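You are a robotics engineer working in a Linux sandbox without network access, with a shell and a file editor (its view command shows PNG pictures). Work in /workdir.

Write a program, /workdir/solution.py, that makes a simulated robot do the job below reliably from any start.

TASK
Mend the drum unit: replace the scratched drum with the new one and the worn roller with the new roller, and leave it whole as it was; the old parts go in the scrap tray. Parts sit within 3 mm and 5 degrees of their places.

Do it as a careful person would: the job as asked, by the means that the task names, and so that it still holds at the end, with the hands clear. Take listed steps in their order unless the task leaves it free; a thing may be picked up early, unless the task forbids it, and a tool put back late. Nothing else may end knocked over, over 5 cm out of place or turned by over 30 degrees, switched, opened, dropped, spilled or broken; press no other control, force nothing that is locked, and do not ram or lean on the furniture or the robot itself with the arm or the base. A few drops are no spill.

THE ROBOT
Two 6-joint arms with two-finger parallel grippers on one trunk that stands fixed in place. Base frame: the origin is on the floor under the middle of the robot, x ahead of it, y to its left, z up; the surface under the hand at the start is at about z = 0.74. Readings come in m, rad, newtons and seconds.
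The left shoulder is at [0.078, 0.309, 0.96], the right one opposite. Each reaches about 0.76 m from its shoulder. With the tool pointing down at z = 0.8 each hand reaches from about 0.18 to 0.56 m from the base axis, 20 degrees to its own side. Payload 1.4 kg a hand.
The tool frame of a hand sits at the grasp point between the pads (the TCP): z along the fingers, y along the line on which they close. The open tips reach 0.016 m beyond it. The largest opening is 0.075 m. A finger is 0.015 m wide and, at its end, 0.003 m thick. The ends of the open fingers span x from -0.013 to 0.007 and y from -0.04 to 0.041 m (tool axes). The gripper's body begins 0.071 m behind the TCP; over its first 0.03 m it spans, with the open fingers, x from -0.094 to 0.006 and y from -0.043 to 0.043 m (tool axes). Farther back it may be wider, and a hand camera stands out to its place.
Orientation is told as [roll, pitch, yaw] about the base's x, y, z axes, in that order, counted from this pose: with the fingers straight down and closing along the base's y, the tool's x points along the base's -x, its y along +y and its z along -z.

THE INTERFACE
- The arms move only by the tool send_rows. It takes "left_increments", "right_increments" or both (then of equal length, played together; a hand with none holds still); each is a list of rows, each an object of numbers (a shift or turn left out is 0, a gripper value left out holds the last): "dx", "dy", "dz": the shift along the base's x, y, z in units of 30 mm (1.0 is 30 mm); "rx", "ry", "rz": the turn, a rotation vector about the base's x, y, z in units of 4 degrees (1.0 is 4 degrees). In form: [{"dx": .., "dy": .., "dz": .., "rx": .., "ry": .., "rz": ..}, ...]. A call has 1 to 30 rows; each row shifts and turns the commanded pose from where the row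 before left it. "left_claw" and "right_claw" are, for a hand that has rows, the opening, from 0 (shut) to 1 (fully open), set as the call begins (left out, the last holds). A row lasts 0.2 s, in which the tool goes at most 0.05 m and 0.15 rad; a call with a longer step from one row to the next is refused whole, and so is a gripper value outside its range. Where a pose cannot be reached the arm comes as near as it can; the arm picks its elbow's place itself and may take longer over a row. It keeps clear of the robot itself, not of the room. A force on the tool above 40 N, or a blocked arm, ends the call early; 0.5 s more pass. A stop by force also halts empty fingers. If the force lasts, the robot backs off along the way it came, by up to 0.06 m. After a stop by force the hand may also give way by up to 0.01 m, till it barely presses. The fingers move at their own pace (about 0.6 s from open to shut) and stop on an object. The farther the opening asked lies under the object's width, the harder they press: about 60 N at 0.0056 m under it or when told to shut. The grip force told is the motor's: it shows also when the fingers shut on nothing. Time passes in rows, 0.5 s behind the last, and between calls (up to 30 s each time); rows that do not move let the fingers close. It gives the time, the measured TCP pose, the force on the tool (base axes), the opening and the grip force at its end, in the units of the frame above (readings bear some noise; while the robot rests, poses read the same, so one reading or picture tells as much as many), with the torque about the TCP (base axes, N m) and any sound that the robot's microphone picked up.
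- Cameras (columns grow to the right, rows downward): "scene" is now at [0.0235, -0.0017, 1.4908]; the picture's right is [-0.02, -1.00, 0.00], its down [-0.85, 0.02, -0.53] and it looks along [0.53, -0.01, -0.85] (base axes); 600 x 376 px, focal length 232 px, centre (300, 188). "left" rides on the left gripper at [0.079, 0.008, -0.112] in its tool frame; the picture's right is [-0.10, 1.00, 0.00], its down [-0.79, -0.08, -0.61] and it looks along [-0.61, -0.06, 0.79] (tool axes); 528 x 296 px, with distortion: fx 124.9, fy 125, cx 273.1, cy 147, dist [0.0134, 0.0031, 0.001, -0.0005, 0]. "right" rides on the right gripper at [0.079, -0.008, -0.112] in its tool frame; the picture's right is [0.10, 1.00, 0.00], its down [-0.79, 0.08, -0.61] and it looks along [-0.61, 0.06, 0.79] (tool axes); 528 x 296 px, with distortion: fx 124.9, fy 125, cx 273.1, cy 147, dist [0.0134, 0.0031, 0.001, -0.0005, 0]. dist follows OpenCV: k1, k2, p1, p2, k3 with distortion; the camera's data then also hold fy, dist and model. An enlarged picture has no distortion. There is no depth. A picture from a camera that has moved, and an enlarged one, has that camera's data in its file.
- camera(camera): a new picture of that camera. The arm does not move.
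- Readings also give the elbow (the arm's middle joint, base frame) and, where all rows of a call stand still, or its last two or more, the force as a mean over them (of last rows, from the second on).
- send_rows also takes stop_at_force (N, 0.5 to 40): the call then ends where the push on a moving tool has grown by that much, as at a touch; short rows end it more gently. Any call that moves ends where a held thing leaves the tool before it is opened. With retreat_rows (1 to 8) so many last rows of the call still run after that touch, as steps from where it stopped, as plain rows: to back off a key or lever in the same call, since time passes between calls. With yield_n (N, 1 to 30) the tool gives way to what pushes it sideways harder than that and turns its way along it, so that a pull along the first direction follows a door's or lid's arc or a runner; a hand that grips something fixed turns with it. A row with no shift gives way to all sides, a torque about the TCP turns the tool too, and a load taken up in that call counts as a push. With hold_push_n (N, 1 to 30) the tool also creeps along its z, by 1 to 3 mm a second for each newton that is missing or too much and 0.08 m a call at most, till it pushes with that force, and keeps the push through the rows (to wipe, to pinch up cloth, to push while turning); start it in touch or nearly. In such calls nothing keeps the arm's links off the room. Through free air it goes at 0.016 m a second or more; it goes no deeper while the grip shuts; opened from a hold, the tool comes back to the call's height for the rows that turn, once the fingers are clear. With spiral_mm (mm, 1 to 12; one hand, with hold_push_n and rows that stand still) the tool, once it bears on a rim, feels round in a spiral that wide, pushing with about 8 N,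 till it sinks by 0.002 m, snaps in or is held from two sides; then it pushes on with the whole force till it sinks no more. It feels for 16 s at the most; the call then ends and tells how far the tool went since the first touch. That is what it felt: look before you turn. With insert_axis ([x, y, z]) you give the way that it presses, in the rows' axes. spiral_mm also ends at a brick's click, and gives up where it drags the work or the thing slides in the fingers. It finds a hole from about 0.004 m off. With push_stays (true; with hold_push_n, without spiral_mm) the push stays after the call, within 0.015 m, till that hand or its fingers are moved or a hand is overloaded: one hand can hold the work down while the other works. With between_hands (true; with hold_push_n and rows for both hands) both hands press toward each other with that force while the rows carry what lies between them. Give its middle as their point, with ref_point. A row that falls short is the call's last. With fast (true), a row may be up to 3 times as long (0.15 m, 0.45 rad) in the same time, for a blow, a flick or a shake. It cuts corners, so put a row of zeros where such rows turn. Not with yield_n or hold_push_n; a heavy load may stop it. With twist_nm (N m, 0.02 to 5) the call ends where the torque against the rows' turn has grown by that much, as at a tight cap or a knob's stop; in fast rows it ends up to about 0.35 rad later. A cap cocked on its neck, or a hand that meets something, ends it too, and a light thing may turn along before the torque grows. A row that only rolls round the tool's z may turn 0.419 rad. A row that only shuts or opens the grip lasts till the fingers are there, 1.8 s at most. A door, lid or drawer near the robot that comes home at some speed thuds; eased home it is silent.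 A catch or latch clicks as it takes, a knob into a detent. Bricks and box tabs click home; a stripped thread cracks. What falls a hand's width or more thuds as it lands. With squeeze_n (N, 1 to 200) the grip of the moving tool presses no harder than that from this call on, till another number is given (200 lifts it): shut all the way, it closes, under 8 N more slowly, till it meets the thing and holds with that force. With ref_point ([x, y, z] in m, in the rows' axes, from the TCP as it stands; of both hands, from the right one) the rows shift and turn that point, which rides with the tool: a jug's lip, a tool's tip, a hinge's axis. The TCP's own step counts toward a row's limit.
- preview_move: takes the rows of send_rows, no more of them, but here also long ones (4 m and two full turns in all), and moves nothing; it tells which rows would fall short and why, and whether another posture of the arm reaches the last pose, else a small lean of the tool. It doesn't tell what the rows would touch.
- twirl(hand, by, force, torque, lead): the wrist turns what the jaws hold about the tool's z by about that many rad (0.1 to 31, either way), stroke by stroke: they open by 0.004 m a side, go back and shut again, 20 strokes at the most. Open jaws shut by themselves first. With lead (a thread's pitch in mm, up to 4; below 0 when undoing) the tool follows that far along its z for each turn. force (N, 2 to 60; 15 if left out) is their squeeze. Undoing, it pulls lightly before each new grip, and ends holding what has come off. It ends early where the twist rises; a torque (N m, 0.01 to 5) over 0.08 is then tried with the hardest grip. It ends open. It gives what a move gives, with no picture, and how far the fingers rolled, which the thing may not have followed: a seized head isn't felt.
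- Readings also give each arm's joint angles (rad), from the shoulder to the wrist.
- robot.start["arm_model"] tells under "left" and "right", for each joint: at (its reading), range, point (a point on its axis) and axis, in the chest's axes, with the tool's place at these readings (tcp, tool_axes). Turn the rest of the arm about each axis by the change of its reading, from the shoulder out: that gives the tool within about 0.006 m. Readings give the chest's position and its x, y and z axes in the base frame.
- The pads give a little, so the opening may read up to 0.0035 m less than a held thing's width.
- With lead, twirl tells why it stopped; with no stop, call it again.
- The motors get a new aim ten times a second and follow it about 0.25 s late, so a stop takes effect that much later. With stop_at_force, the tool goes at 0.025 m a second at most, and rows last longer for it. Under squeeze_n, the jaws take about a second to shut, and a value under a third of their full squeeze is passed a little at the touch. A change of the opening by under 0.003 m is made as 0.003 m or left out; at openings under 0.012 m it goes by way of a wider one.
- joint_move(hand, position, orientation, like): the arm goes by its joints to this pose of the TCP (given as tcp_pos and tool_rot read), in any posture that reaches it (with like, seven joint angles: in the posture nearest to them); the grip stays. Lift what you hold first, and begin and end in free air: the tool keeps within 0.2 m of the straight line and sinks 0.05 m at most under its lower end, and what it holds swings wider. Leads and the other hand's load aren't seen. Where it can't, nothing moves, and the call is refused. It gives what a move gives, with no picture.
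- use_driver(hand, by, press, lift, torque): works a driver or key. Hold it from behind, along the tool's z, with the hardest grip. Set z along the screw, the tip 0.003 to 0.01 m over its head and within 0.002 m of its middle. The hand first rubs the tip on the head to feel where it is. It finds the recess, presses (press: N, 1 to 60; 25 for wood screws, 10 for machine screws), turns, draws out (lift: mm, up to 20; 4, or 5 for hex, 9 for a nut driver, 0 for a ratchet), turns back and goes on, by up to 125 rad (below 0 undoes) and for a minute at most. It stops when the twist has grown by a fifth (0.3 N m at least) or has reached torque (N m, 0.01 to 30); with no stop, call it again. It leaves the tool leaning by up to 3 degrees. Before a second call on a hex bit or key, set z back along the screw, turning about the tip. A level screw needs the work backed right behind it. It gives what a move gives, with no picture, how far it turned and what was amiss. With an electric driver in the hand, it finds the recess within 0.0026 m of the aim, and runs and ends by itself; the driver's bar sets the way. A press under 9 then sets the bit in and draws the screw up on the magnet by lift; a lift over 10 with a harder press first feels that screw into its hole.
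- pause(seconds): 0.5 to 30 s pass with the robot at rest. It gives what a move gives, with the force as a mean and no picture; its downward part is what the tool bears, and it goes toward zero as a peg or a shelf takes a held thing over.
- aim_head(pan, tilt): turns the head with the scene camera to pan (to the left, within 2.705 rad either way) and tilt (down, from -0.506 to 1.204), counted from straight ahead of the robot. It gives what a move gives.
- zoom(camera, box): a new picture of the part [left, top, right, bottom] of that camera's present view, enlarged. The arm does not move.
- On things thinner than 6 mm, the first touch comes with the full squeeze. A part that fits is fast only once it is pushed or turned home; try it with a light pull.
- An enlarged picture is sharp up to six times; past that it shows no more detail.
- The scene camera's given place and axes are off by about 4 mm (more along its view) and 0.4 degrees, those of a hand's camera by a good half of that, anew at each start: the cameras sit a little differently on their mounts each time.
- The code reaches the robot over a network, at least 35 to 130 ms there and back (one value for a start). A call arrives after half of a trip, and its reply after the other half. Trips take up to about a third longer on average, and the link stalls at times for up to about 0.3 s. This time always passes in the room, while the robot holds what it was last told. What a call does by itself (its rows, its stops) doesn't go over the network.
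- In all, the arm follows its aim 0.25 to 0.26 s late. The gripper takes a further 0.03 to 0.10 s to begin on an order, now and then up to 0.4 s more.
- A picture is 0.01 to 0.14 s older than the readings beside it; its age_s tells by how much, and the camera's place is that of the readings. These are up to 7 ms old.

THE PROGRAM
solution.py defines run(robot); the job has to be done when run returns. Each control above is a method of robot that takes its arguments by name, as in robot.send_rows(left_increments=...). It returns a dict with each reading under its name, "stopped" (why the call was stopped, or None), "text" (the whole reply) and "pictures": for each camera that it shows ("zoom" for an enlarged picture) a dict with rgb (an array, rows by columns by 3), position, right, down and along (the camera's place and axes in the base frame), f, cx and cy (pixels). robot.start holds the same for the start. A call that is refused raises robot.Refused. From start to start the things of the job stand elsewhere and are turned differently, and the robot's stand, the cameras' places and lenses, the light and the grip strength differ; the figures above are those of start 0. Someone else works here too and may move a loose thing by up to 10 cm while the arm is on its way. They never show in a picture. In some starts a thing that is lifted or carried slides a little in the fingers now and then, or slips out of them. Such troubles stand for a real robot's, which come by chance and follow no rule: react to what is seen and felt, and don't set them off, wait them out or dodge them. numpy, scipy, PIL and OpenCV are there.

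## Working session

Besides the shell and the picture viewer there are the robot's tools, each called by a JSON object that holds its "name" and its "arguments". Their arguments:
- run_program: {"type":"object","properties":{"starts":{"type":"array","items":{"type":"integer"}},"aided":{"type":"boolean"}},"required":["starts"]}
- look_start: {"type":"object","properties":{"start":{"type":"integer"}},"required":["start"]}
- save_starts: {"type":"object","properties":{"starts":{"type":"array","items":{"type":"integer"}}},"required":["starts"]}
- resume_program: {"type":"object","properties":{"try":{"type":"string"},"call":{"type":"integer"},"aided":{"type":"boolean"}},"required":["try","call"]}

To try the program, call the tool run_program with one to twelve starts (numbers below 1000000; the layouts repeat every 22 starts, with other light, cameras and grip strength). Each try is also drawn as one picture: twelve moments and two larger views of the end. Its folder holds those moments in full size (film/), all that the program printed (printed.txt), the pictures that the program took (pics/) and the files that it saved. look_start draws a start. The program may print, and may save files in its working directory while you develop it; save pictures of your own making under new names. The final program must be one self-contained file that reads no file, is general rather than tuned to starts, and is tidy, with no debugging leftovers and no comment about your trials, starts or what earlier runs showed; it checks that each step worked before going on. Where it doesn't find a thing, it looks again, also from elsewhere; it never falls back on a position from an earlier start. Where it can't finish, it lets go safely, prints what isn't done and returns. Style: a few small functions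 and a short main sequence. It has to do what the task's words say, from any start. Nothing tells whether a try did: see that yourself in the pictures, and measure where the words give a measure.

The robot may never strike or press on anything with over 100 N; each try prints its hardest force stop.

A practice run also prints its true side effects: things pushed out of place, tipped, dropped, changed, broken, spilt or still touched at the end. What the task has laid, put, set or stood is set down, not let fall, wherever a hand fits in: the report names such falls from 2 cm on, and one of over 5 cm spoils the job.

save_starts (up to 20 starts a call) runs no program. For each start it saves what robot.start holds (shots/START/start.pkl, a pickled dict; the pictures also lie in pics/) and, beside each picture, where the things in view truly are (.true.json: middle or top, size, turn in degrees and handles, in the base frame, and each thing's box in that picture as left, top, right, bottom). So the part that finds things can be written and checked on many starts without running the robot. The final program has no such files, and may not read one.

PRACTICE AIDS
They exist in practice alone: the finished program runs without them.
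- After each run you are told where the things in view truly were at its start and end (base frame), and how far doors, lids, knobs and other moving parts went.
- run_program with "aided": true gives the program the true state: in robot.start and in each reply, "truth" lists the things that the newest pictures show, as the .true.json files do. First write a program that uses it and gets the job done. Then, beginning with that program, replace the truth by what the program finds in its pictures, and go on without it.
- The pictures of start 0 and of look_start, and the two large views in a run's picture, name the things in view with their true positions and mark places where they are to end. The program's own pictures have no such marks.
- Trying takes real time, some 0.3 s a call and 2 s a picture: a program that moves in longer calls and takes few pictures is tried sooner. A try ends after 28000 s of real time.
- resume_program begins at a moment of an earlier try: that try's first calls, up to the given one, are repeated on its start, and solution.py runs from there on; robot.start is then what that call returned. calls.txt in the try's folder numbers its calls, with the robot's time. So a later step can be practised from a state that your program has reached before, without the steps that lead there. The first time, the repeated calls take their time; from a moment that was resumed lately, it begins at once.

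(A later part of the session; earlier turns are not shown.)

```bash
cd /workdir && cat src/c_vision.py src/d_arm.py
```

```text
# ---------------------------------------------------------------- fitting shapes to pictures

COLOURS = {'ground': (112, 114, 104), 'black': (38, 36, 38), 'rubber': (25, 24, 25), 'grey': (115, 112, 100),
           'white': (205, 198, 182), 'ivory': (190, 182, 165), 'bone': (190, 182, 165),
           'steel': (140, 128, 120), 'amber': (110, 85, 35), 'orange': (205, 105, 35),
           'teal': (25, 125, 100), 'red': (115, 35, 32)}
HUES = {'orange': (1, -0.3, -0.7), 'red': (1, -0.6, -0.6), 'teal': (-1, 0.65, 0.35)}
PALE = {'ground', 'grey', 'ivory', 'bone', 'steel'}
EDGE_BIAS, EDGE_STEP, REACHES, VOTE_REACH = 2.0, 2.5, (8, 6, 4, 3, 2, 1.5, 1), 28


class View:
    """An undistorted picture and the body of the camera that took it."""

    def __init__(self, picture, camera):
        self.rgb, self.focal, self.camera = picture['rgb'], picture['f'], camera
        self.centre = np.array([picture['cx'], picture['cy']]) - 0.5
        self.size = np.array(self.rgb.shape[1::-1])
        self.image = cv2.GaussianBlur(self.rgb.astype(np.float32), (0, 0), 0.8)
        self.edges = functools.cache(self.edges)

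    def pixels(self, points):
        """Where points, given in the camera's frame, show."""
        return points[..., :2] / np.maximum(points[..., 2:], 0.1) * self.focal + self.centre

    def rays(self, pixels):
        return np.c_[(pixels - self.centre) / self.focal, np.ones(len(pixels))]

    def sample(self, pixels, image=None):
        pixels = pixels.astype(np.float32)
        return cv2.remap(self.image if image is None else image, pixels[..., 0], pixels[..., 1], cv2.INTER_LINEAR,
                         borderMode=cv2.BORDER_REPLICATE)

    def edges(self, way, red, green, blue, either, reach):
        """A map, at half size, of whether there is an edge within reach that faces a way and falls off along a colour."""
        shade = cv2.pyrDown(self.image @ np.float32((red, green, blue)))
        right, down = cv2.Sobel(shade, -1, 1, 0) / 8, cv2.Sobel(shade, -1, 0, 1) / 8
        slope, across = -np.cos(way) * right - np.sin(way) * down, np.sin(way) * right - np.cos(way) * down
        step = max(EDGE_STEP, 6 * np.median(abs(slope)))
        strength = np.tanh((((abs(slope) if either else slope) - 1.5 * abs(across)).clip(0) / step) ** 3)
        return cv2.GaussianBlur(cv2.dilate(strength, np.ones((int(reach) | 1,) * 2)), (0, 0), reach / 3)

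    def cover(self, bodies):
        """A mask of the pixels on or next to the bodies."""
        mask = np.zeros(self.size[::-1], np.uint8)
        for solid, frame in self.pieces(bodies):
            corners = np.clip(self.pixels(carry(frame, solid.corners)), -5000, 5000)
            cv2.fillConvexPoly(mask, cv2.convexHull(corners.round().astype(np.int32)), 1)
        return cv2.dilate(mask, np.ones((7, 7))) > 0

    def pieces(self, bodies):
        """The solids of the bodies, each with its pose in the camera's frame."""
        frames = [inv(self.camera.pose) @ body.pose for body in bodies]
        return [(solid, frame) for body, frame in zip(bodies, frames) for solid in body.solids]


def first_met(pieces, rays):
    """For each ray of a camera, the number of the nearest piece on it, or -1. The robot counts a little larger."""
    nearest, which = np.full(len(rays), np.inf), np.full(len(rays), -1)
    for number, (solid, frame) in enumerate(pieces):
        normals = solid.planes[:, :3] @ frame[:3, :3].T
        slopes = rays @ normals.T + 1e-12
        depths = (normals @ frame[:3, 3] - solid.planes[:, 3] + 2 * (solid.colour == 'robot')) / slopes
        entry = np.where(slopes < 0, depths, 0).max(1)
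        met = (entry > 0) & (entry < np.where(slopes > 0, depths, np.inf).min(1)) & (entry < nearest)
        nearest[met], which[met] = entry[met], number
    return which


def silhouette(view, solid, frame):
    """Points along a solid's outline in the camera's frame, and their outward normals in the picture."""
    facing = solid.sides @ inv(frame)[:, 3]
    starts, ends = carry(frame, solid.ends[facing[:, 0] * facing[:, 1] < 0]).transpose(1, 0, 2)
    lengths = norm(ends - starts, axis=1) * view.focal / np.maximum(np.minimum(starts, ends)[:, 2], 50)
    counts = np.clip(lengths / 4 + 0.5, 1, 120).astype(int)
    edge = np.repeat(np.arange(len(counts)), counts)
    along = (np.arange(len(edge)) - (np.cumsum(counts) - counts)[edge] + 0.5) / counts[edge]
    points = starts[edge] + (ends - starts)[edge] * along[:, None]
    normals = np.cross(starts, ends)[edge]
    normals = -np.sign(normals @ carry(frame, solid.corners.mean(0)))[:, None] * normals[:, :2]
    pixels = view.pixels(points)
    inside = (points[:, 2] > 20) & (pixels > 4).all(1) & (pixels < view.size - 5).all(1)
    return points[inside], (normals / norm(normals, axis=1)[:, None])[inside]


def contrast(inner, outer):
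    """The direction in colour along which one side of an edge stands out, and whether it may also go the other way."""
    step = np.subtract(COLOURS[inner], COLOURS[outer])
    for name, hue in HUES.items():
        if name in (inner, outer) and {inner, outer} != {'teal', 'black'}:
            step = np.multiply(hue, 1 if name == inner else -1)
            break
    either = {inner, outer} <= PALE or {inner, outer} == {'black', 'rubber'}
    return np.r_[np.ones(3) / 3 ** 0.5 if either else step / norm(step), either]


def outline(view, subjects, others):
    """The edges of the subjects that a view should show: their points, normals, contrasts and owners."""
    found = [silhouette(view, *piece) for piece in view.pieces(subjects)]
    piece = np.repeat(np.arange(len(found)), [len(points) for points, _ in found])
    points, normals = (np.vstack(part) for part in zip(*found))
    pieces = view.pieces([*subjects, *others])
    colours = np.array([solid.colour for solid, _ in pieces] + ['ground'])
    owners = np.array([number for number, body in enumerate(subjects) for _ in body.solids])
    pixels = np.vstack([view.pixels(points) + side * normals for side in (-2, 2)])
    inner, outer = first_met(pieces, view.rays(pixels)).reshape(2, -1)
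    shown = (inner == piece) & (colours[outer] != 'robot') & (colours[outer] != colours[piece])
    pairs = list(zip(colours[piece[shown]], colours[outer[shown]]))
    table = {pair: contrast(*pair) for pair in set(pairs)}
    return points[shown], normals[shown], np.array([table[pair] for pair in pairs]), owners[piece[shown]]


def find_edges(view, pixels, normals, contrasts, reach):
    """How far along each normal the picture's edge lies, and how strong it is."""
    offsets = np.arange(-reach - 1, reach + 1.01, 0.5)
    line = pixels[:, None] + offsets[None, :, None] * normals[:, None]
    across = (normals[:, ::-1] * [1, -1])[:, None]
    profile = sum(view.sample(line + side * across) for side in (-1.5, 0, 1.5)) / 3
    slope = np.einsum('nsc,nc->ns', profile[:, :-2] - profile[:, 2:], contrasts[:, :3])
    slope = np.where(contrasts[:, 3:], abs(slope), slope)
    peaks = (slope[:, 1:-1] >= slope[:, :-2]) & (slope[:, 1:-1] > slope[:, 2:])
    scores = peaks * slope[:, 1:-1] * np.exp(-0.5 * (offsets[2:-2] / (0.8 * reach)) ** 2)
    best = scores.argmax(1)
    before, peak, after = (slope[np.arange(len(best)), best + k] for k in range(3))
    offset = offsets[best + 2] + 0.25 * (before - after) / np.minimum(before - 2 * peak + after, -1e-6)
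    seen = scores.max(1) > 0
    return offset * seen, peak * seen


def pixel_slopes(view, points, normals, body):
    """How far edge points move along their normals as they follow a body's shifts and turns in its level axes."""
    frame = inv(view.camera.pose) @ level(body.pose)
    gradient = np.c_[normals, -(normals * points[:, :2]).sum(1) / points[:, 2]] * view.focal / points[:, 2:]
    gradient = gradient @ frame[:3, :3]
    return np.c_[gradient, np.cross(carry(inv(frame), points), gradient)]


def vote(view, subjects, others):
    """The level motion of the subjects that lays their outlines on the most edges; ends count as much as sides."""
    points, normals, contrasts, _ = outline(view, subjects, others)
    if len(points) < 8:
        return np.eye(4)
    frame = level(subjects[0].pose)
    slopes = pixel_slopes(view, points, normals, subjects[0])[:, :2] ** 2
    weights = (slopes / (1 + slopes.sum(0))).sum(1)
    ways = np.round(np.arctan2(normals[:, 1], normals[:, 0]) / np.pi * 8) % 16 * np.pi / 8
    kinds, kind = np.unique(np.c_[ways, contrasts], axis=0, return_inverse=True)
    reach = round(7 * view.focal / np.median(points[:, 2]) + 0.5) / 5
    maps = np.array([view.edges(*kind, reach) for kind in kinds])
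    shifts = np.array(list(itertools.product(*[np.linspace(-VOTE_REACH, VOTE_REACH, 21)] * 2, [0])))
    seen, results = inv(view.camera.pose) @ frame, []
    for angle in np.linspace(-12, 12, 13):
        turned = carry(seen @ turn('z', angle) @ inv(seen), points)
        pixels = np.clip(view.pixels(turned + (shifts @ seen[:3, :3].T)[:, None]) / 2, 0, view.size / 2 - 1).astype(int)
        scores = maps[kind, pixels[..., 1], pixels[..., 0]] @ weights
        scores *= 1 - 0.03 * ((shifts / VOTE_REACH) ** 2).sum(1) - 0.03 * (angle / 12) ** 2
        results.append((scores.max(), pose(shifts[scores.argmax()]) @ turn('z', angle)))
    return frame @ max(results, key=lambda result: result[0])[1] @ inv(frame)


def fit(views, subjects, others, doubts, reaches=REACHES):
    """Move the bodies in doubt till the subjects' outlines lie on the edges in the views.

    doubts gives for each such body how far it may be off along (mm) and about (degrees) its level axes.
    Each round looks for edges within the next of the reaches (mm), and allows for blur making a subject
    look thicker or thinner. The other bodies only hide things. Gives each subject's match: the share of
    its outline that was found at its ends or along its sides, whichever is less.
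    """
    spread = (np.array(list(doubts.values())) * np.r_[1, 1, 1, np.radians([1, 1, 1])]).ravel() + 1e-6
    change = np.zeros(len(spread))
    for reach in reaches:
        matrix, vector, tally = np.diag(spread ** -2), -change / spread ** 2, np.zeros((len(subjects), 2, 2))
        for view in views:
            points, normals, contrasts, owners = outline(view, subjects, others)
            scale = view.focal / np.median(points[:, 2]) if len(points) else np.inf
            if reach * scale > 45:
                continue
            window = max(round(reach * scale), 3)
            offset, strength = find_edges(view, view.pixels(points), normals, contrasts, window)
            weight = (strength > 3) / (1 + (offset / (0.3 * window)) ** 2) ** 2 / (0.5 * window) ** 2
            slopes = np.hstack([pixel_slopes(view, points, normals, body) * np.array(
                [subject.rides(body) - view.camera.rides(body) for subject in subjects])[owners, None]
                for body in doubts])
            matrix += slopes.T @ (slopes * weight[:, None])
            vector += slopes.T @ (offset * weight)
            found = (strength > 3) & (abs(offset) < max(1.5, 0.7 * scale))
            for number, subject in enumerate(subjects):
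                own = owners == number
                pull, total = slopes.T @ (own * weight), own @ weight + EDGE_BIAS ** -2
                matrix -= np.outer(pull, pull) / total
                vector -= pull * (offset @ (own * weight)) / total
                ways = pixel_slopes(view, points, normals, subject)[:, :2] ** 2
                tally[number] += np.array([found & own, own]) @ (ways / ways.sum(1)[:, None])
        step = np.linalg.solve(matrix, vector)
        change += step
        for body, part in zip(doubts, step.reshape(-1, 6)):
            axes = inv(body.pose) @ level(body.pose)
            body.local = body.local @ axes @ twist(part) @ inv(axes)
    return dict(zip(subjects, (tally[:, 0] / (tally[:, 1] + 3)).min(1)))


def evidence(view, subjects, others):
    """By how much the outline of the subjects that lies on edges of a view outweighs the rest of it."""
    points, normals, contrasts, _ = outline(view, subjects, others)
    if not len(points):
        return 0
    scale = view.focal / np.median(points[:, 2])
    offset, strength = find_edges(view, view.pixels(points), normals, contrasts, max(round(1.2 * scale), 3))
    return (np.tanh((strength / 4) ** 2) * np.exp(-0.5 * (offset / max(1.5, 0.6 * scale)) ** 2) - 0.4).sum()


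# ---------------------------------------------------------------- searching pictures

CELL = 2
GRID = np.stack(np.meshgrid(*(np.arange(-size, size, CELL) + middle for middle, size in zip(AREA_MIDDLE, AREA_EXTENT)),
                            indexing='ij'), -1).astype(float)


def cells(points):
    """The indices of points in a map of the work area."""
    found = np.clip(np.round((points[..., :2] - GRID[0, 0]) / CELL), 0, np.subtract(GRID.shape[:2], 1))
    return tuple(np.moveaxis(found.astype(int), -1, 0))


def top_view(view, image, height):
    """An image in a view's pixels as a map of a level plane over the work area."""
    return view.sample(view.pixels(carry(inv(view.camera.pose) @ shift(z=height), GRID @ np.eye(2, 3))), image)


class Ground:
    """Maps of the table from an overview: how bright it is, where plain, and how far from the nearest thing or edge."""

    def __init__(self, view, right_end):
        self.view, image = view, top_view(view, view.image, TABLE)
        shade, window = np.log(cv2.GaussianBlur(image, (0, 0), 1.2) + 15), np.ones((5, 5))
        rough = (cv2.dilate(shade, window) - cv2.erode(shade, window)).max(-1) > 0.13
        self.brightness = image.mean(-1) / np.percentile(image.mean(-1), 75)
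        self.plain = (self.brightness > 0.5) & (np.ptp(shade, axis=-1) < 0.5)
        free = np.pad(~rough & self.plain & (GRID > (215, right_end)).all(-1), 1).astype(np.uint8)
        self.room = CELL * cv2.distanceTransform(free, cv2.DIST_L2, 5)[1:-1, 1:-1]

    def change(self, view):
        """How much each pixel of a later overview differs."""
        return abs(np.log((view.image + 15) / (self.view.image + 15))).max(-1)


def likeness(image, colour):
    """How strongly each pixel leans towards a colour."""
    total = image.sum(-1) + 30
    if colour in HUES:
        return (image @ np.array(HUES[colour], np.float32)) / total
    return np.log(total) if colour == 'ivory' else -np.log(total)


def bars(scores, length, width, count):
    """The best places (x, y, heading) for a bar that stands out from its surroundings in a map of scores."""
    long, wide, found = round(length / CELL), round(width / CELL), []
    side, band = int(np.hypot(*scores.shape)), max(3, wide // 2)
    for angle in np.arange(0, 180, max(3, 400 / length)):
        warp = cv2.getRotationMatrix2D((scores.shape[1] / 2, scores.shape[0] / 2), -angle, 1)
        warp[:, 2] += (side - np.array(scores.shape[::-1])) / 2
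        turned = cv2.warpAffine(scores, warp, (side, side), borderMode=cv2.BORDER_REPLICATE)
        along, across = cv2.blur(turned, (band, long)), cv2.blur(turned, (wide, band))
        flanks = np.maximum(*(np.roll(along, way * ((wide + band) // 2 + 2), 1) for way in (-1, 1)))
        ends = np.maximum(*(np.roll(across, way * ((long + band) // 2 + 2), 0) for way in (-1, 1)))
        response = cv2.blur(turned, (wide, long)) - 0.75 * flanks - 0.25 * ends
        rows, columns = np.nonzero(response == cv2.dilate(response, np.ones((long | 1, 2 * wide + 1))))
        spots = np.c_[columns, rows, np.ones(len(rows))] @ cv2.invertAffineTransform(warp).T
        found += [(response[row, column], *(GRID[0, 0] + spot[::-1] * CELL), angle)
                  for row, column, spot in zip(rows, columns, spots)
                  if (spot > 0).all() and (spot < scores.shape[::-1]).all()]
    best = []
    for _, x, y, angle in sorted(found, reverse=True):
        if len(best) < count and all(np.hypot(x - other[0], y - other[1]) > max(width, length / 6) for other in best):
            best.append((x, y, angle))
    return best


# ---------------------------------------------------------------- the arms

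def finger(side, sections, colour):
    """A finger from its cross-sections (z, back edge, thickness)."""
    return [Solid([(x, side * y, z) for z, back, thick in pair for x in (back, 7.3) for y in (0, thick)], colour)
            for pair in zip(sections, sections[1:])]


FINGER_SECTIONS = (16, -4, 2.8), (-6, -22, 6.9), (-45, -56, 22), (-71, -82, 28)
FINGERS = {side: finger(side, FINGER_SECTIONS, 'robot') for side in (-1, 1)}
PALM = [block((-94, 7), (-45, 45), (-101, -60), 'robot'), block((-80, -8), (-36, 36), (-205, -100), 'robot'),
        block((74, 104), (-22, 22), (-138, -108), 'robot'), block((-8, 75), (-12, 12), (-130, -116), 'robot')]
FINGER_SKIN, PALM_SKIN = skin(FINGERS[1], 5), skin(PALM, 12)
UPPER_ARM, FOREARM, WRIST = 264.0, 252.2, 74.0
LINKS = [block((-40, length + 40), (-40, 40), (-40, 40), 'robot') for length in (UPPER_ARM, FOREARM, WRIST)]
LINK_SKINS = [skin([link], 20) for link in LINKS]
TOOL = shift(44, 0, 166.3)
JOINT_LIMITS = np.array([(-2.5, 2.5), (-3.1, 0.48), (0.26, 2.8), (-1.29, 1.77), (-1.53, 1.53), (-2.05, 2.05)])
STIFFNESS = np.array([230, 280, 180, 12, 12, 13]) * 1000
STILL = np.zeros(6)


def camera_pose(picture):
    axes = Rotation.from_matrix(np.c_[picture['right'], picture['down'], picture['along']])
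    return pose(np.array(picture['position']) * 1000, axes.as_matrix())


class Arm:
    """One arm. Its hand is where the motors say, corrected by what its camera has shown."""

    def __init__(self, robot, name, readings):
        self.robot, self.name, self.readings = robot, name, readings
        self.side = 1 if name == 'left' else -1
        self.base = np.array(readings['chest position']) * 1000 + (60, 300 * self.side, 0)
        self.home = shift(250, 420 * self.side, 980) @ DOWN
        self.place_error, self.joint_error = np.zeros(3), np.zeros(6)
        self.aim, self.touch, self.load, self.snapped = self.told, None, None, False
        self.hand = Body(PALM, self.told)
        self.camera = Body([], inv(self.told) @ camera_pose(robot.start['pictures'][name]), self.hand)

    def read(self, what):
        return self.readings[f'{self.name}_{what}']

    @property
    def told(self):
        axes = Rotation.from_euler('xyz', self.read('tool_rot')).as_matrix()
        return pose(np.array(self.read('tcp_pos')) * 1000, axes) @ DOWN

    @property
    def pose(self):
        return pose(self.place_error) @ self.forward(self.joints(self.told) + self.joint_error)

    @property
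    def gap(self):
        return self.read('finger_gap') * 1000

    def learn(self):
        """Correct the readings so that they give the hand's fitted pose."""
        for _ in range(3):
            joints = self.joints(self.told) + self.joint_error
            turns = [between(self.forward(joints), self.forward(joints + 0.01 * row))[3:] for row in np.eye(6)[3:]]
            self.joint_error[3:] += 0.01 * np.linalg.solve(np.transpose(turns), between(self.pose, self.hand.pose)[3:])
            self.place_error += between(self.pose, self.hand.pose)[:3]

    def joints(self, target):
        """The six joint angles that reach a pose."""
        x, y, z = target[:3, 3] - target[:3, :3] @ TOOL[:3, 3] - self.base
        swing = np.arctan2(y, x)
        ahead, aside = np.array([[x, y], [-y, x]]) / np.hypot(x, y) @ target[:2, :3]
        pitch = np.arctan2(-target[2, 2], ahead[2])
        out, down = np.hypot(x, y) - 20 - WRIST * np.cos(pitch), -z - WRIST * np.sin(pitch)
        stretch = (out ** 2 + down ** 2 - UPPER_ARM ** 2 - FOREARM ** 2) / (2 * UPPER_ARM * FOREARM)
        bend = np.arccos(max(min(stretch, 1), -1))
        lift = np.arctan2(down, out) - np.arctan2(FOREARM * np.sin(bend), UPPER_ARM + FOREARM * np.cos(bend))
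        return np.array([swing, lift, bend, pitch - lift - bend, np.arcsin(aside[2]), np.arctan2(*aside[:2])])

    def frames(self, joints):
        """The poses of the three links and of the tool."""
        swing, lift, bend, pitch, side, roll = np.degrees(joints)
        upper = pose(self.base) @ turn('z', swing) @ shift(20) @ turn('y', lift)
        fore = upper @ shift(UPPER_ARM) @ turn('y', bend)
        wrist = fore @ shift(FOREARM) @ turn('y', pitch)
        return upper, fore, wrist, wrist @ shift(WRIST) @ turn('z', side) @ turn('y', 90) @ turn('z', roll) @ TOOL

    def forward(self, joints):
        return self.frames(joints)[-1]

    def motors(self, target):
        """What the motors read with the hand truly at a pose."""
        return self.joints(pose(-self.place_error) @ target) - self.joint_error

    def margin(self, target):
        """How far (rad) the joints stay from their limits at a pose."""
        joints = self.motors(target)
        stretch = 1.6 * (np.cos(JOINT_LIMITS[2, 0]) - np.cos(joints[2]))
        return min((joints - JOINT_LIMITS[:, 0]).min(), (JOINT_LIMITS[:, 1] - joints).min(), stretch)

    def bodies(self, frame=None):
        """The palm, fingers and links, as they are or with the hand at another pose."""
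        hand = self.hand if frame is None else Body(PALM, frame)
        return [hand, *(Body(solids, shift(y=side * self.gap / 2), hand) for side, solids in FINGERS.items()),
                *(Body([solid], link) for solid, link in zip(LINKS, self.frames(self.joints(hand.pose))))]

    def skin(self, frame):
        """Points on the palm and links with the hand at a pose."""
        links = zip(self.frames(self.joints(frame)), LINK_SKINS)
        return np.vstack([carry(frame, PALM_SKIN), *(carry(*link) for link in list(links)[1:])])

    def send(self, steps, gap=None, **options):
        """Play steps of the tool and note what came of them; gives the last reply."""
        rows = [dict(zip(('dx', 'dy', 'dz', 'rx', 'ry', 'rz'), [*step[:3] / 30, *np.degrees(step[3:]) / 4]))
                for step in steps]
        if gap is not None:
            options[self.name + '_claw'] = float(np.clip(gap / 75, 0, 1))
        for first in range(0, len(rows), 30):
            reply = self.robot.send_rows(**{self.name + '_increments': rows[first:first + 30]}, **options)
            self.readings.update(reply)
            sounds = re.findall(r'\b(snap|pop)\b', reply['text'])
            self.snapped = sounds[-1] == 'snap' if sounds else self.snapped
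            if reply['stopped']:
                break
        self.hand.local = self.pose
        self.aim = self.told if reply['stopped'] else moved(self.aim, np.sum(steps, axis=0))
        if self.load and self.gap < 5:
            part, self.load = self.load, None
            part.lose()
            raise Trouble(f'the {part.name} slipped out')
        return reply

    def way(self, target):
        return between(self.told, self.forward(self.motors(target)))

    def step(self, change, pace=25, after=(), **options):
        """Move straight by a shift and turn, at most pace mm a row."""
        change = np.r_[change, STILL][:6]
        count = int(max(norm(change[:3]) / pace, norm(change[3:]) / 0.12)) + 1
        return self.send([change / count] * count + list(after), **options)

    def go(self, target, **options):
        return self.step(self.way(target), **options)

    def settle(self, target, tolerance=0.7, **options):
        """Move to a pose and nudge the arm, which friction holds back, till it is there."""
        self.go(target, **options)
        for nudge in range(7):
            error = self.way(target)
            if norm(error * (1, 1, 0.5, 80, 80, 80)) < tolerance or self.force() > 8:
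                break
            if norm(error[:3]) > (15 if nudge else 30):
                raise Trouble('the arm was held up')
            self.step(0.8 * error, after=[STILL])
        self.aim = self.told

    def travel(self, target, load=np.zeros((1, 3)), **options):
        """Move to a pose with all joints turning evenly, keeping the load's points (tool frame) from dipping."""
        start, end = self.joints(self.told), self.motors(target)
        path = [self.forward(joints) for joints in np.linspace(start, end, int(abs(end - start).max() / 0.06) + 2)]
        lowest = np.array([carry(frame, load)[:, 2].min() for frame in path])
        path = [shift(z=dip) @ frame for dip, frame in zip(np.maximum(min(lowest[[0, -1]]) - lowest, 0), path)]
        path = [self.forward(np.clip(self.joints(frame), *JOINT_LIMITS.T)) for frame in path]
        return self.send([between(*pair) for pair in zip([self.told, *path[1:]], path[1:])], **options)

    def bear(self, force):
        """Aim the soft joints so that the fingertips, where they are, bear straight down with a force."""
        joints = self.joints(self.told)
        heights = np.array([carry(self.forward(joints + row), (0, 0, 14))[2] for row in np.eye(7, 6, -1) / 1000])
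        target = self.forward(joints - force * 1000 * (heights[1:] - heights[0]) / STIFFNESS)
        return self.step(between(self.aim, target), pace=4, after=[STILL] * 2)

    def press(self, force):
        """Go down till something is met, and bear on it with a force or till it snaps home."""
        for _ in range(8):
            if self.force() > 4:
                break
            self.step([0, 0, -2], after=[STILL] * 2)
        self.touch, load = shift(z=1.5) @ self.aim, self.force()
        while 4 < self.force() < force - 3 and load < 1.4 * force and not self.snapped:
            load += np.clip(0.6 * (force - self.force()), 3, 6)
            if self.bear(load)['stopped']:
                break

    def ease(self, share=1):
        """Take back a press, or a share of it."""
        if self.touch is not None:
            self.step(share * between(self.aim, self.touch), pace=6)
        self.touch = None

    def grip(self, gap, **options):
        return self.send([STILL], gap, **options)

    def force(self):
        """The upward force on the tool."""
        return self.read('wrist_force')[2]
```

```bash
cd /workdir && cat src/e_bench.py src/f_plan.py
```

```text
# ---------------------------------------------------------------- knowing where things are

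HAND_WINDOW = np.array([[-1.3, -1.18], [1.3, 0.28]])
SLIDES, LEVEL, FALLEN = (8, 8, 0, 0, 0, 6), (8, 8, 6, 0, 0, 6), (8, 8, 6, 10, 10, 6)
STANDS, RESTS, HELD = (8, 8, 1, 1, 1, 6), (8, 8, 8, 0, 0.5, 4), (3, 3, 3, 2, 2, 2)
HAND_BY_UNIT, HAND_BY_PART = (6, 6, 6, 3, 3, 3), (2, 2, 3, 0.5, 0.5, 0.5)
SEEN, SURE = 0.45, 0.72
RACK = 12

Sighting = namedtuple('Sighting', 'weight match pose askew')


def box_points(middle, extent, height=TABLE):
    return np.array([(*np.add(middle, np.multiply(extent, signs)), height)
                     for signs in itertools.product((-1, 1), repeat=2)])


class Bench:
    """The robot, the things of the job and the ways of looking at them."""

    def __init__(self, robot):
        self.robot, self.lenses = robot, robot.start['pictures']
        readings = dict(robot.start)
        self.arms = [Arm(robot, name, readings) for name in ('left', 'right')]
        self.scene, self.scene_doubt, self.grounds, self.tried = None, (0, 0, 6, 0.2, 0.2, 0.2), [], Counter()
        self.housing, self.tray = Thing('housing', HOUSING), Thing('scrap tray', TRAY)
        self.guard, self.clips = guard_part(), [clip_part(-1), clip_part(1)]
        self.old_drum, self.new_drum = drum_part('scratched drum'), drum_part('new drum')
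        self.worn_roller = roller_part('worn roller', WORN_ROLLER)
        self.new_roller = roller_part('new roller', NEW_ROLLER)
        self.parts = [self.guard, *self.clips, self.old_drum, self.worn_roller, self.new_drum, self.new_roller]
        for part in self.parts[:-2]:
            part.parent, part.local, part.known = self.housing, part.seat, True

    def besides(self, *things):
        """The other things whose poses are known."""
        return [other for other in (self.housing, self.tray, *self.parts) if other.known and other not in things]

    def group(self, thing):
        """A thing with all that is fixed to it."""
        root = self.housing if thing.rides(self.housing) else thing
        return [root, *(other for other in self.besides(root) if other.rides(root))]

    def others(self, subjects):
        """All that may hide the subjects."""
        return self.besides(*subjects) + [body for arm in self.arms for body in arm.bodies()]

    def view(self, arm, points):
        """An enlarged picture of points, from an arm's camera or else from the head."""
        name, camera = (arm.name, arm.camera) if arm else ('scene', self.scene)
        lens = self.lenses[name]
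        centre, size = np.array([lens['cx'], lens['cy']]), np.array(lens['rgb'].shape[1::-1])
        local = carry(inv(camera.pose), points)
        rays = local[:, :2] / np.maximum(local[:, 2:], 1)
        pixels = np.clip((np.clip(rays, *HAND_WINDOW) if arm else rays) * lens['f'] + centre, 0, size)
        span = np.clip((np.ptp(pixels, axis=0) / size).max(), 1 / 6, 1) * size
        corner = np.clip((pixels.max(0) + pixels.min(0) - span) / 2, 0, size - span)
        box = [round(edge) for edge in (*corner, *(corner + span))]
        return View(self.robot.zoom(camera=name, box=box)['pictures']['zoom'], camera)

    def overview(self, arm=None):
        return self.view(arm, box_points(AREA_MIDDLE, AREA_EXTENT))

    def view_of(self, arm, bodies, border):
        corners = np.vstack([body.corners for body in bodies])
        return self.view(arm, np.vstack([corners + way * border for way in (*np.eye(3)[:2], *-np.eye(3)[:2])]))

    def map_ground(self):
        """Take a new overview of the table; the first one is kept too."""
        self.grounds = [Ground(self.overview(), self.tray.corners[:, 1].min()), *self.grounds[-1:]]

    def seek(self, views, subjects, doubts):
        """Fit the bodies in doubt, if need be after a vote on the first; they stay put unless the first subject shows.

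        Gives that subject's match.
        """
        start, results = [body.local for body in doubts], []
        group, mover = self.group(subjects[0]), next(iter(doubts))
        for voting, reaches in ((False, REACHES), (True, REACHES[2:]), (True, REACHES)):
            if voting:
                motion = vote(views[0], group, self.others(group))
                mover.local = (motion if mover is group[0] else inv(motion)) @ mover.local
            match = fit(views, subjects, self.others(subjects), doubts, reaches)[subjects[0]]
            results.append((match, [body.local for body in doubts]))
            for body, local in zip(doubts, start):
                body.local = local
            if match > SURE:
                break
        match, fitted = max(results, key=lambda result: result[0])
        for body, local in zip(doubts, fitted if match > SEEN else start):
            body.local = local
        return match

    def look(self, arm, thing, detail=None):
        """Fit how the hand stands to a thing and how its load sits in it; tells if the thing is there."""
        group = self.group(thing)
        root, subjects = group[0], group + [arm.load] * bool(arm.load)
        views = [self.view_of(arm, group, 20)]
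        if root in (self.housing, self.tray):
            views.append(self.view_of(None, subjects, 20))
            self.seek(views[1:], group, {root: SLIDES})
            doubts = {arm.hand: HAND_BY_UNIT, root: SLIDES}
        else:
            doubts = {root: root.doubt(FALLEN) if root.askew else RESTS if root.round else STANDS, arm.hand: HAND_BY_PART}
        if detail is not None and (root is self.housing or root.round):
            views.append(self.view(arm, box_points(detail[:2], (25, 25), detail[2])))
        if arm.load:
            doubts[arm.load] = HELD
        match = self.seek(views, subjects, doubts)
        arm.learn()
        return match > SEEN

    def inspect(self, arm):
        """Fit how an arm's load sits in its hand."""
        part, before = arm.load, arm.load.local
        if fit([self.view_of(arm, [part], 15)], [part], self.others([part]), {part: HELD}, REACHES[1:])[part] < SEEN:
            part.local = before

    def watch(self, thing, arm=None, least=SEEN):
        """Fit a thing, about where it was, in a close picture from the head or an arm; tells if it is there."""
        group = self.group(thing)
        doubts = {thing: RESTS if thing.round else LEVEL if arm else SLIDES, self.scene: self.scene_doubt}
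        return self.seek([self.view_of(arm, group, 25)], group, doubts) > least

    def spot(self, thing):
        """Where on the table the head sees a thing, and the heading of its length."""
        eye, middle = self.scene.pose[:3, 3], thing.corners.mean(0)
        return *(middle + (middle - eye) * thing.height() / (eye - middle)[2])[:2], heading(thing.pose)

    def spots(self, thing, arm):
        """Spots at which a thing may lie: where it was, where the table has changed and where its colour shows."""
        marker, view = self.guard if self.guard.rides(thing) else thing, self.overview(arm)
        solid = marker.solids[0]
        length, width, _ = solid.high - solid.low
        height = carry(thing.rests[0] @ inv(thing.pose) @ marker.pose, solid.corners)[:, 2].mean() + 6 * thing.round
        changes = [] if arm or solid.colour in HUES else [ground.change(view) for ground in self.grounds]
        taken = view.cover(self.others([self.housing, self.tray, *self.group(thing)]) if changes else self.twins(thing))
        taken[[0, -1]] = taken[:, [0, -1]] = True
        found = [self.spot(thing)] * bool(self.grounds)
        for scores in (*changes, likeness(view.image, solid.colour)):
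            found += bars(top_view(view, np.where(taken, np.median(scores), scores), TABLE + height), length, width, 4)
        return found

    def twins(self, thing):
        """The things that a thing may be mistaken for."""
        return [other for other in self.besides(thing) if other.solids is thing.solids or other.round and thing.round]

    def guesses(self, thing, spot, heights):
        """Poses in which a thing may lie at a spot: on the table, a rod on its rack, or askew at these heights."""
        small, eye = thing in self.clips, self.scene.pose[:3, 3]
        turns = range(0, 360, 20) if small else (0,) if thing.round else (0, 180)
        tilts, rolls = (0,) if small else range(-12, 13, 6), (-30, 0, 30) if thing is self.guard else (0,)
        stances = [(0, 0, 0), *[(RACK, 0, 0)] * thing.round, *itertools.product(heights, tilts, rolls)]
        for (height, tilt, roll), extra, rest in itertools.product(stances, turns, thing.rests):
            place = shift(*(spot[:2] + (eye[:2] - spot[:2]) * height / (eye[2] - TABLE)), TABLE + height)
            yield place @ turn('z', spot[2] + extra) @ turn('y', tilt) @ turn('x', roll) @ rest, height in heights

    def sight(self, view, thing, guess, askew):
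        """What a view tells of a thing near a guessed pose. One that lies free on the table counts as likelier."""
        group, start = self.group(thing), thing.local
        thing.local, others = guess, self.others(group)
        thing.local = vote(view, group, others) @ guess
        match = fit([view], group, others, {thing: thing.doubt(FALLEN if askew else LEVEL)}, REACHES[2:])[thing]
        own = view.cover([thing])
        weight = evidence(view, group, others) * (1 + match) / 2
        weight *= (own & ~view.cover(self.twins(thing))).sum() > 0.3 * own.sum()
        fitted, height = thing.local, thing.height()
        thing.local = shift(z=-height) @ fitted
        touches = thing in self.parts and thing.gap_to(self.besides(thing)) == 0
        if askew or touches or thing in self.parts and height > (3 if thing.round else 9):
            thing.local = shift(z=max(-height, 0)) @ fitted
            weight *= 1 if thing.round and not askew else 0.88 - abs(height) / 1000
        sighting, thing.local = Sighting(weight, match, thing.local, askew), start
        return sighting

    def best_sighting(self, thing, arm, spot, heights):
        """The likeliest pose of a thing near a spot, and the view that shows it."""
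        guesses = list(self.guesses(thing, spot, heights))
        view = self.view_of(arm, [Body(body.solids, guess @ inv(thing.pose) @ body.pose)
                                  for guess, _ in (guesses[0], guesses[-1]) for body in self.group(thing)], 35)
        return max((self.sight(view, thing, *guess) for guess in guesses), key=lambda found: found.weight), view

    def search(self, thing, arm=None):
        """Look for a thing all over the table, from the head or from an arm; tells if it was found."""
        heights = range(4, 70, 12) if self.grounds and thing in self.parts else ()
        start, sightings = thing.local, []
        for spot in self.spots(thing, arm):
            sightings.append(self.best_sighting(thing, arm, spot, heights)[0])
            sightings.sort(key=lambda sighting: -sighting.weight)
            if sightings[0].match > SURE and sightings[0].weight > 10:
                break
        for weight, _, thing.local, thing.askew in sightings[:2]:
            if weight > 5 and self.watch(thing, arm, SEEN + 0.1):
                thing.known = True
                return True
        thing.local = start
        return False

    def lies(self, part):
        """Whether the head's camera sees a loose part where and how it was left."""
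        if not part.known or part.parent or not self.watch(part):
            return False
        if part.round:
            return True
        best, view = self.best_sighting(part, None, self.spot(part), ())
        return 1.25 * evidence(view, [part], self.others([part])) > best.weight

    def seated(self, part):
        """Whether the head's camera sees a part in its seat; if so, it is taken to be there."""
        if any(other.parent is self.housing and (other.seat == part.seat).all() for other in self.twins(part)):
            return False
        before, part.parent, part.local = (part.parent, part.local), self.housing, part.seat
        view = self.view_of(None, [part], 15)
        match = fit([view], [part], self.others([part]), {part: (1, 1, 1, 1, 1, 1)}, REACHES[2:])[part]
        there = match > 0.4 and self.misfit(part, part.seat).max() < 2.5
        part.parent, part.local = (self.housing, part.seat) if there else before
        part.known |= there
        return there

    def misfit(self, part, seat):
        """How far the ends of a part are from those of a seat, along the housing's axes."""
        ends = np.array([part.solids[0].low, part.solids[0].high]) * (1, not part.round, 0)
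        return abs(carry(inv(self.housing.pose) @ part.pose, ends) - carry(seat, ends)).max(0)

    def align_camera(self, arm):
        """Find where a hand's camera sits on its mount from how it sees the open fingertips."""
        tips, roots = ([Body(finger(side, sections, colour), shift(y=side * arm.gap / 2), arm.hand) for side in (-1, 1)]
                       for sections, colour in ((FINGER_SECTIONS[:2], 'black'), (FINGER_SECTIONS[1:], 'robot')))
        before = arm.camera.local
        matches = fit([self.view_of(arm, tips, 8)], tips, roots, {arm.camera: (3, 3, 5, 0, 0, 0)})
        if min(matches.values()) < 0.45:
            arm.camera.local = before
            return False
        return True


# ---------------------------------------------------------------- choosing hands and grips

HOVER = 55
HOLD_FORCE, PULL_FORCE, PUSH_FORCE, UNIT_WEIGHT = 28, 9, 29, 5.5
EASY_LEANS, STEEP_LEANS = (-13, 43), (-53, 58)

Grip = namedtuple('Grip', 'frame width')
Place = namedtuple('Place', 'cost pose leans tilts', defaults=(STEEP_LEANS, (0,)))


def tip_pose(lean, depth):
    """The tool leaning towards x, with the fingertips' lowest corner depth under the origin."""
    corner = max(7.3 * np.sin(np.radians(lean)), -4 * np.sin(np.radians(lean)))
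    return turn('y', -lean) @ DOWN @ shift(-1.5, 0, (depth - 0.8 * corner) / np.cos(np.radians(lean)) - 16)


def finger_skin(frame, gap):
    return np.vstack([carry(frame, (FINGER_SKIN + (0, gap / 2, 0)) * (1, side, 1)) for side in (-1, 1)])


@functools.cache
def grips(part):
    """Ways to hold a part: the tool's pose in the part's frame and the width between the pads."""
    found, body = [], Body(part.solids, np.eye(4))
    flips, leans = ((0,), range(-10, 45, 5)) if part.round else ((0, 180), range(-180, 180, 5))
    for site, flip, lean in itertools.product(part.sites, flips, leans):
        slant = (lean + 45) % 90 - 45
        frame = site.frame @ turn('z', flip) @ turn('y', slant - lean) @ tip_pose(slant, site.depth)
        if body.distance(finger_skin(frame, site.width + 12)) > 0.8 and body.distance(carry(frame, PALM_SKIN)) > 5:
            found.append(Grip(frame, site.width))
    return found


def stances(part, place, grip):
    """The poses in which a part fills a place or, once let go, sinks into it, each with a cost."""
    frame = place.pose
    if part.round:
        side = np.cross((0, 0, 1), frame[:3, 0])
        frame = pose(frame[:3, 3], np.c_[frame[:3, 0], side / norm(side), np.cross(frame[:3, 0], side / norm(side))])
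        return [((roll / 40) ** 2, frame @ turn('z', flip) @ turn('x', roll))
                for flip in (0, 180) for roll in range(-40, 50, 10)]
    tilted = [moved(frame, np.r_[0, 0, 0, np.radians(tilt) * (frame @ grip.frame)[:3, 1]]) for tilt in place.tilts[1:]]
    return [(0, frame), *((0.6, shift(z=-part.height(stance)) @ stance) for stance in tilted)]


def strain(arm, frame):
    """A cost for how near to its limits an arm works at a pose and above it."""
    margin = min(arm.margin(frame), arm.margin(shift(z=HOVER) @ frame))
    return np.inf if margin < 0.1 else 12 * max(0.4 - margin, 0) ** 2


def has_room(bench, arm, frame, gap, obstacles, play):
    """Whether the fingers, the palm and the links stay clear of the table and of what lies on it."""
    fingers, points = finger_skin(frame, gap), arm.skin(frame)
    low = points[points[:, 2] < TABLE + 35]
    return ((low[:, 2] > TABLE + 15).all() and (not len(low) or bench.grounds[0].plain[cells(low)].all())
            and fingers[:, 2].min() > TABLE - 2 + play and STAND.distance(points) > 5
            and all(body.distance(fingers) > play and body.distance(points) > 8 for body in obstacles))


def best_place(bench, arm, part, grip, places, play=0.8):
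    """The cheapest of the places at which an arm can hold a part with a grip: the cost and the part's pose."""
    options = []
    for place in places:
        lean = np.degrees(np.arctan2(*-(place.pose @ grip.frame)[2, ::2]))
        for cost, stance in stances(part, place, grip) if part.round or abs(lean) < 70 else ():
            frame = stance @ grip.frame
            lean = np.degrees(np.arctan2(*-frame[2, ::2]))
            if place.leans[0] < lean < place.leans[1] and abs(frame[2, 1]) < 0.7:
                cost += place.cost + ((lean - 8) / 50) ** 2 + (lean < EASY_LEANS[0]) + strain(arm, frame)
                options += [(cost, stance)] * bool(cost < np.inf)
    for cost, stance in sorted(options, key=lambda option: option[0])[:16]:
        if has_room(bench, arm, stance @ grip.frame, grip.width + 12, bench.besides(part), play):
            return cost, stance
    return np.inf, None


def kind(arm, grip):
    """What similar grips have in common."""
    return arm, *grip.frame[:3, 1].round()


def plans(bench, part, places):
    """Ways to take a part so that it can go to one of the places, best first: arm, grip and the part's stance."""
    found = []
    for arm, grip in itertools.product(bench.arms, grips(part)):
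        taking, stance = best_place(bench, arm, part, grip, [Place(0, part.pose)])
        leaving, _ = best_place(bench, arm, part, grip, places if taking < np.inf else [])
        if leaving < np.inf:
            narrow = grip.width < 15 and not part.round
            found.append((taking + leaving + 0.4 * narrow + bench.tried[kind(arm, grip)], (arm, grip, stance)))
    return [plan for _, plan in sorted(found, key=lambda option: option[0])]


def holds(part):
    """Ways to press on the hopper so that the housing stays down while a part is pulled: cost and tool pose."""
    for x, y in itertools.product((-117, -55, -25, 0, 25, 55, 117), (20, 33.5)):
        load = (HOLD_FORCE * np.array([x, y]) - PULL_FORCE * part.seat[:2, 3]) / (HOLD_FORCE + UNIT_WEIGHT - PULL_FORCE)
        tipping = (abs(load) / (139, 39)).max()
        if tipping < 1:
            for tilt, towards, spin in itertools.product((0, 12, 24, 36), range(0, 360, 45), range(0, 360, 45)):
                if tilt or not towards:
                    axes = turn('z', towards) @ turn('y', -tilt) @ turn('z', spin) @ DOWN
                    lowest = carry(axes, list(itertools.product((-4, 7.3), (-2.8, 2.8), [16])))
                    tip = lowest[lowest[:, 2] < lowest[:, 2].min() + 1].mean(0)
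                    yield tipping ** 4 + (tilt / 40) ** 2, shift(x, y, 34.5) @ pose(-tip) @ axes


def usable_holds(bench, holder, part):
    """The holds that an arm has room for, best first, each with points on the arm as it holds and as it leaves."""
    options = [(cost + strain(holder, bench.housing.pose @ hold), hold) for cost, hold in holds(part)]
    found = []
    for cost, hold in sorted(options, key=lambda option: option[0]):
        there = shift(z=5) @ bench.housing.pose @ hold
        if cost < np.inf and has_room(bench, holder, there, 0, bench.besides(), play=3.5):
            found.append((hold, *(np.vstack([holder.skin(frame), carry(frame, FINGER_SKIN)])
                                  for frame in (there, shift(z=HOVER) @ there))))
    return found


def plan_with_hold(bench, part, options):
    """The first plan for pulling a part at which the other arm can hold the housing down, as far off as may be."""
    usable = {arm: usable_holds(bench, arm, part) for arm in bench.arms}
    for clearance, (puller, grip, stance) in itertools.product((46, 34, 22), options[:24]):
        holder = next(arm for arm in bench.arms if arm is not puller)
        low, high = (puller.bodies(shift(z=rise) @ stance @ grip.frame) for rise in (10, HOVER + 15))
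        for hold, holding, leaving in usable[holder]:
            if all(body.distance(points) > clearance
                   for bodies, points in ((low, holding), (high, holding), (low, leaving)) for body in bodies):
                return (puller, grip, stance), (holder, hold)
    return None, None


def table_places(bench, part, rest, count):
    """Free places on the table for a part to lie in a rest. Clips show best on dark ground."""
    ground, seat, found = bench.grounds[0], bench.housing.pose @ part.seat, []
    spots = GRID[::5, ::5][ground.room[::5, ::5] > 6]
    x, y = spots.T
    costs = (np.hypot(x - seat[0, 3], y - seat[1, 3]) / 500 + np.maximum(x - 480, 290 - x).clip(0) / 100
             + 2.5 * ground.brightness[cells(spots)] * (part in bench.clips))
    for turned in range(-180, 180, 15):
        rim = np.unique(np.round(carry(turn('z', heading(seat) + turned) @ rest, part.skin)[:, :2] / 4), axis=0) * 4
        room = ground.room[cells(spots[:, None] + rim)].min(1)
        found.append(np.c_[costs + (45 - room).clip(0) / 25 + abs(turned) / 200, spots, 0 * x + turned][room > 6])
    found, places = np.vstack(found), []
    while len(found) and len(places) < count:
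        cost, *best = found[found[:, 0].argmin()]
        frame = shift(*best[:2], TABLE) @ turn('z', heading(seat) + best[2]) @ rest
        places.append(Place(cost, frame, STEEP_LEANS, (0, -8, 8)))
        found = found[norm((found[:, 1:] - best) * (1, 1, 1.7), axis=1) > 45]
    return places


def parking_places(bench, part):
    return table_places(bench, part, part.rests[0], 60)


def stopovers(bench, part, places):
    """Places on the table, in any rest, from which a hand can take a part to one of the places."""
    onward = [(best_place(bench, arm, part, grip, places)[0], arm, grip)
              for arm, grip in itertools.product(bench.arms, grips(part))]
    onward, found = sorted((way for way in onward if way[0] < np.inf), key=lambda way: way[0]), []
    for place in (place for rest in part.rests for place in table_places(bench, part, rest, 120)):
        costs = (cost + best_place(bench, arm, part, grip, [Place(0, place.pose)])[0] for cost, arm, grip in onward)
        cost = next((cost for cost in costs if cost < np.inf), None)
        if cost is not None:
            found.append(place._replace(cost=place.cost + cost))
    return found


def tray_places(bench, part):
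    """Lanes along the scrap tray that are free for a rod."""
    lanes = [bench.tray.pose @ shift(0, y, 4) @ part.rests[0] for y in (-30, -20, 0, 20, 30)]
    gaps = [min([30] + [thing.distance(carry(lane, part.skin)) for thing in bench.besides(part, bench.tray)])
            for lane in lanes]
    return [Place(cost + (30 - gap) / 30, lane) for lane, gap, cost in zip(lanes, gaps, (0.1, 0, 0.6, 0, 0.1)) if gap > 3]


def seat_places(bench, part):
    turns = (0, 180) if part in bench.clips else (0,)
    return [Place(angle / 900, bench.housing.pose @ part.seat @ turn('z', angle), EASY_LEANS) for angle in turns]


def vantage(bench, x, y):
    """A free arm and a pose from which its camera looks down on a place."""
    options = []
    for arm, yaw, lean in itertools.product(bench.arms, range(-120, 121, 30), (0, 15, 30, 45)):
        frame = shift(x, y, TABLE) @ turn('z', yaw) @ turn('y', -lean) @ DOWN @ shift(-15, 0, -150 - lean / 2)
        if not arm.load and STAND.distance(arm.skin(frame)) > 10 and arm.margin(frame) > 0.1:
            cost = 12 * max(0.4 - arm.margin(frame), 0) ** 2 + (lean / 40) ** 2 + abs(yaw) / 400
            options.append((cost + bench.tried[arm, yaw], arm, yaw, frame))
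    if not options:
        raise Trouble('no hand can look there')
    _, arm, yaw, frame = min(options, key=lambda option: option[0])
    bench.tried[arm, yaw] += 1
    return arm, frame
```

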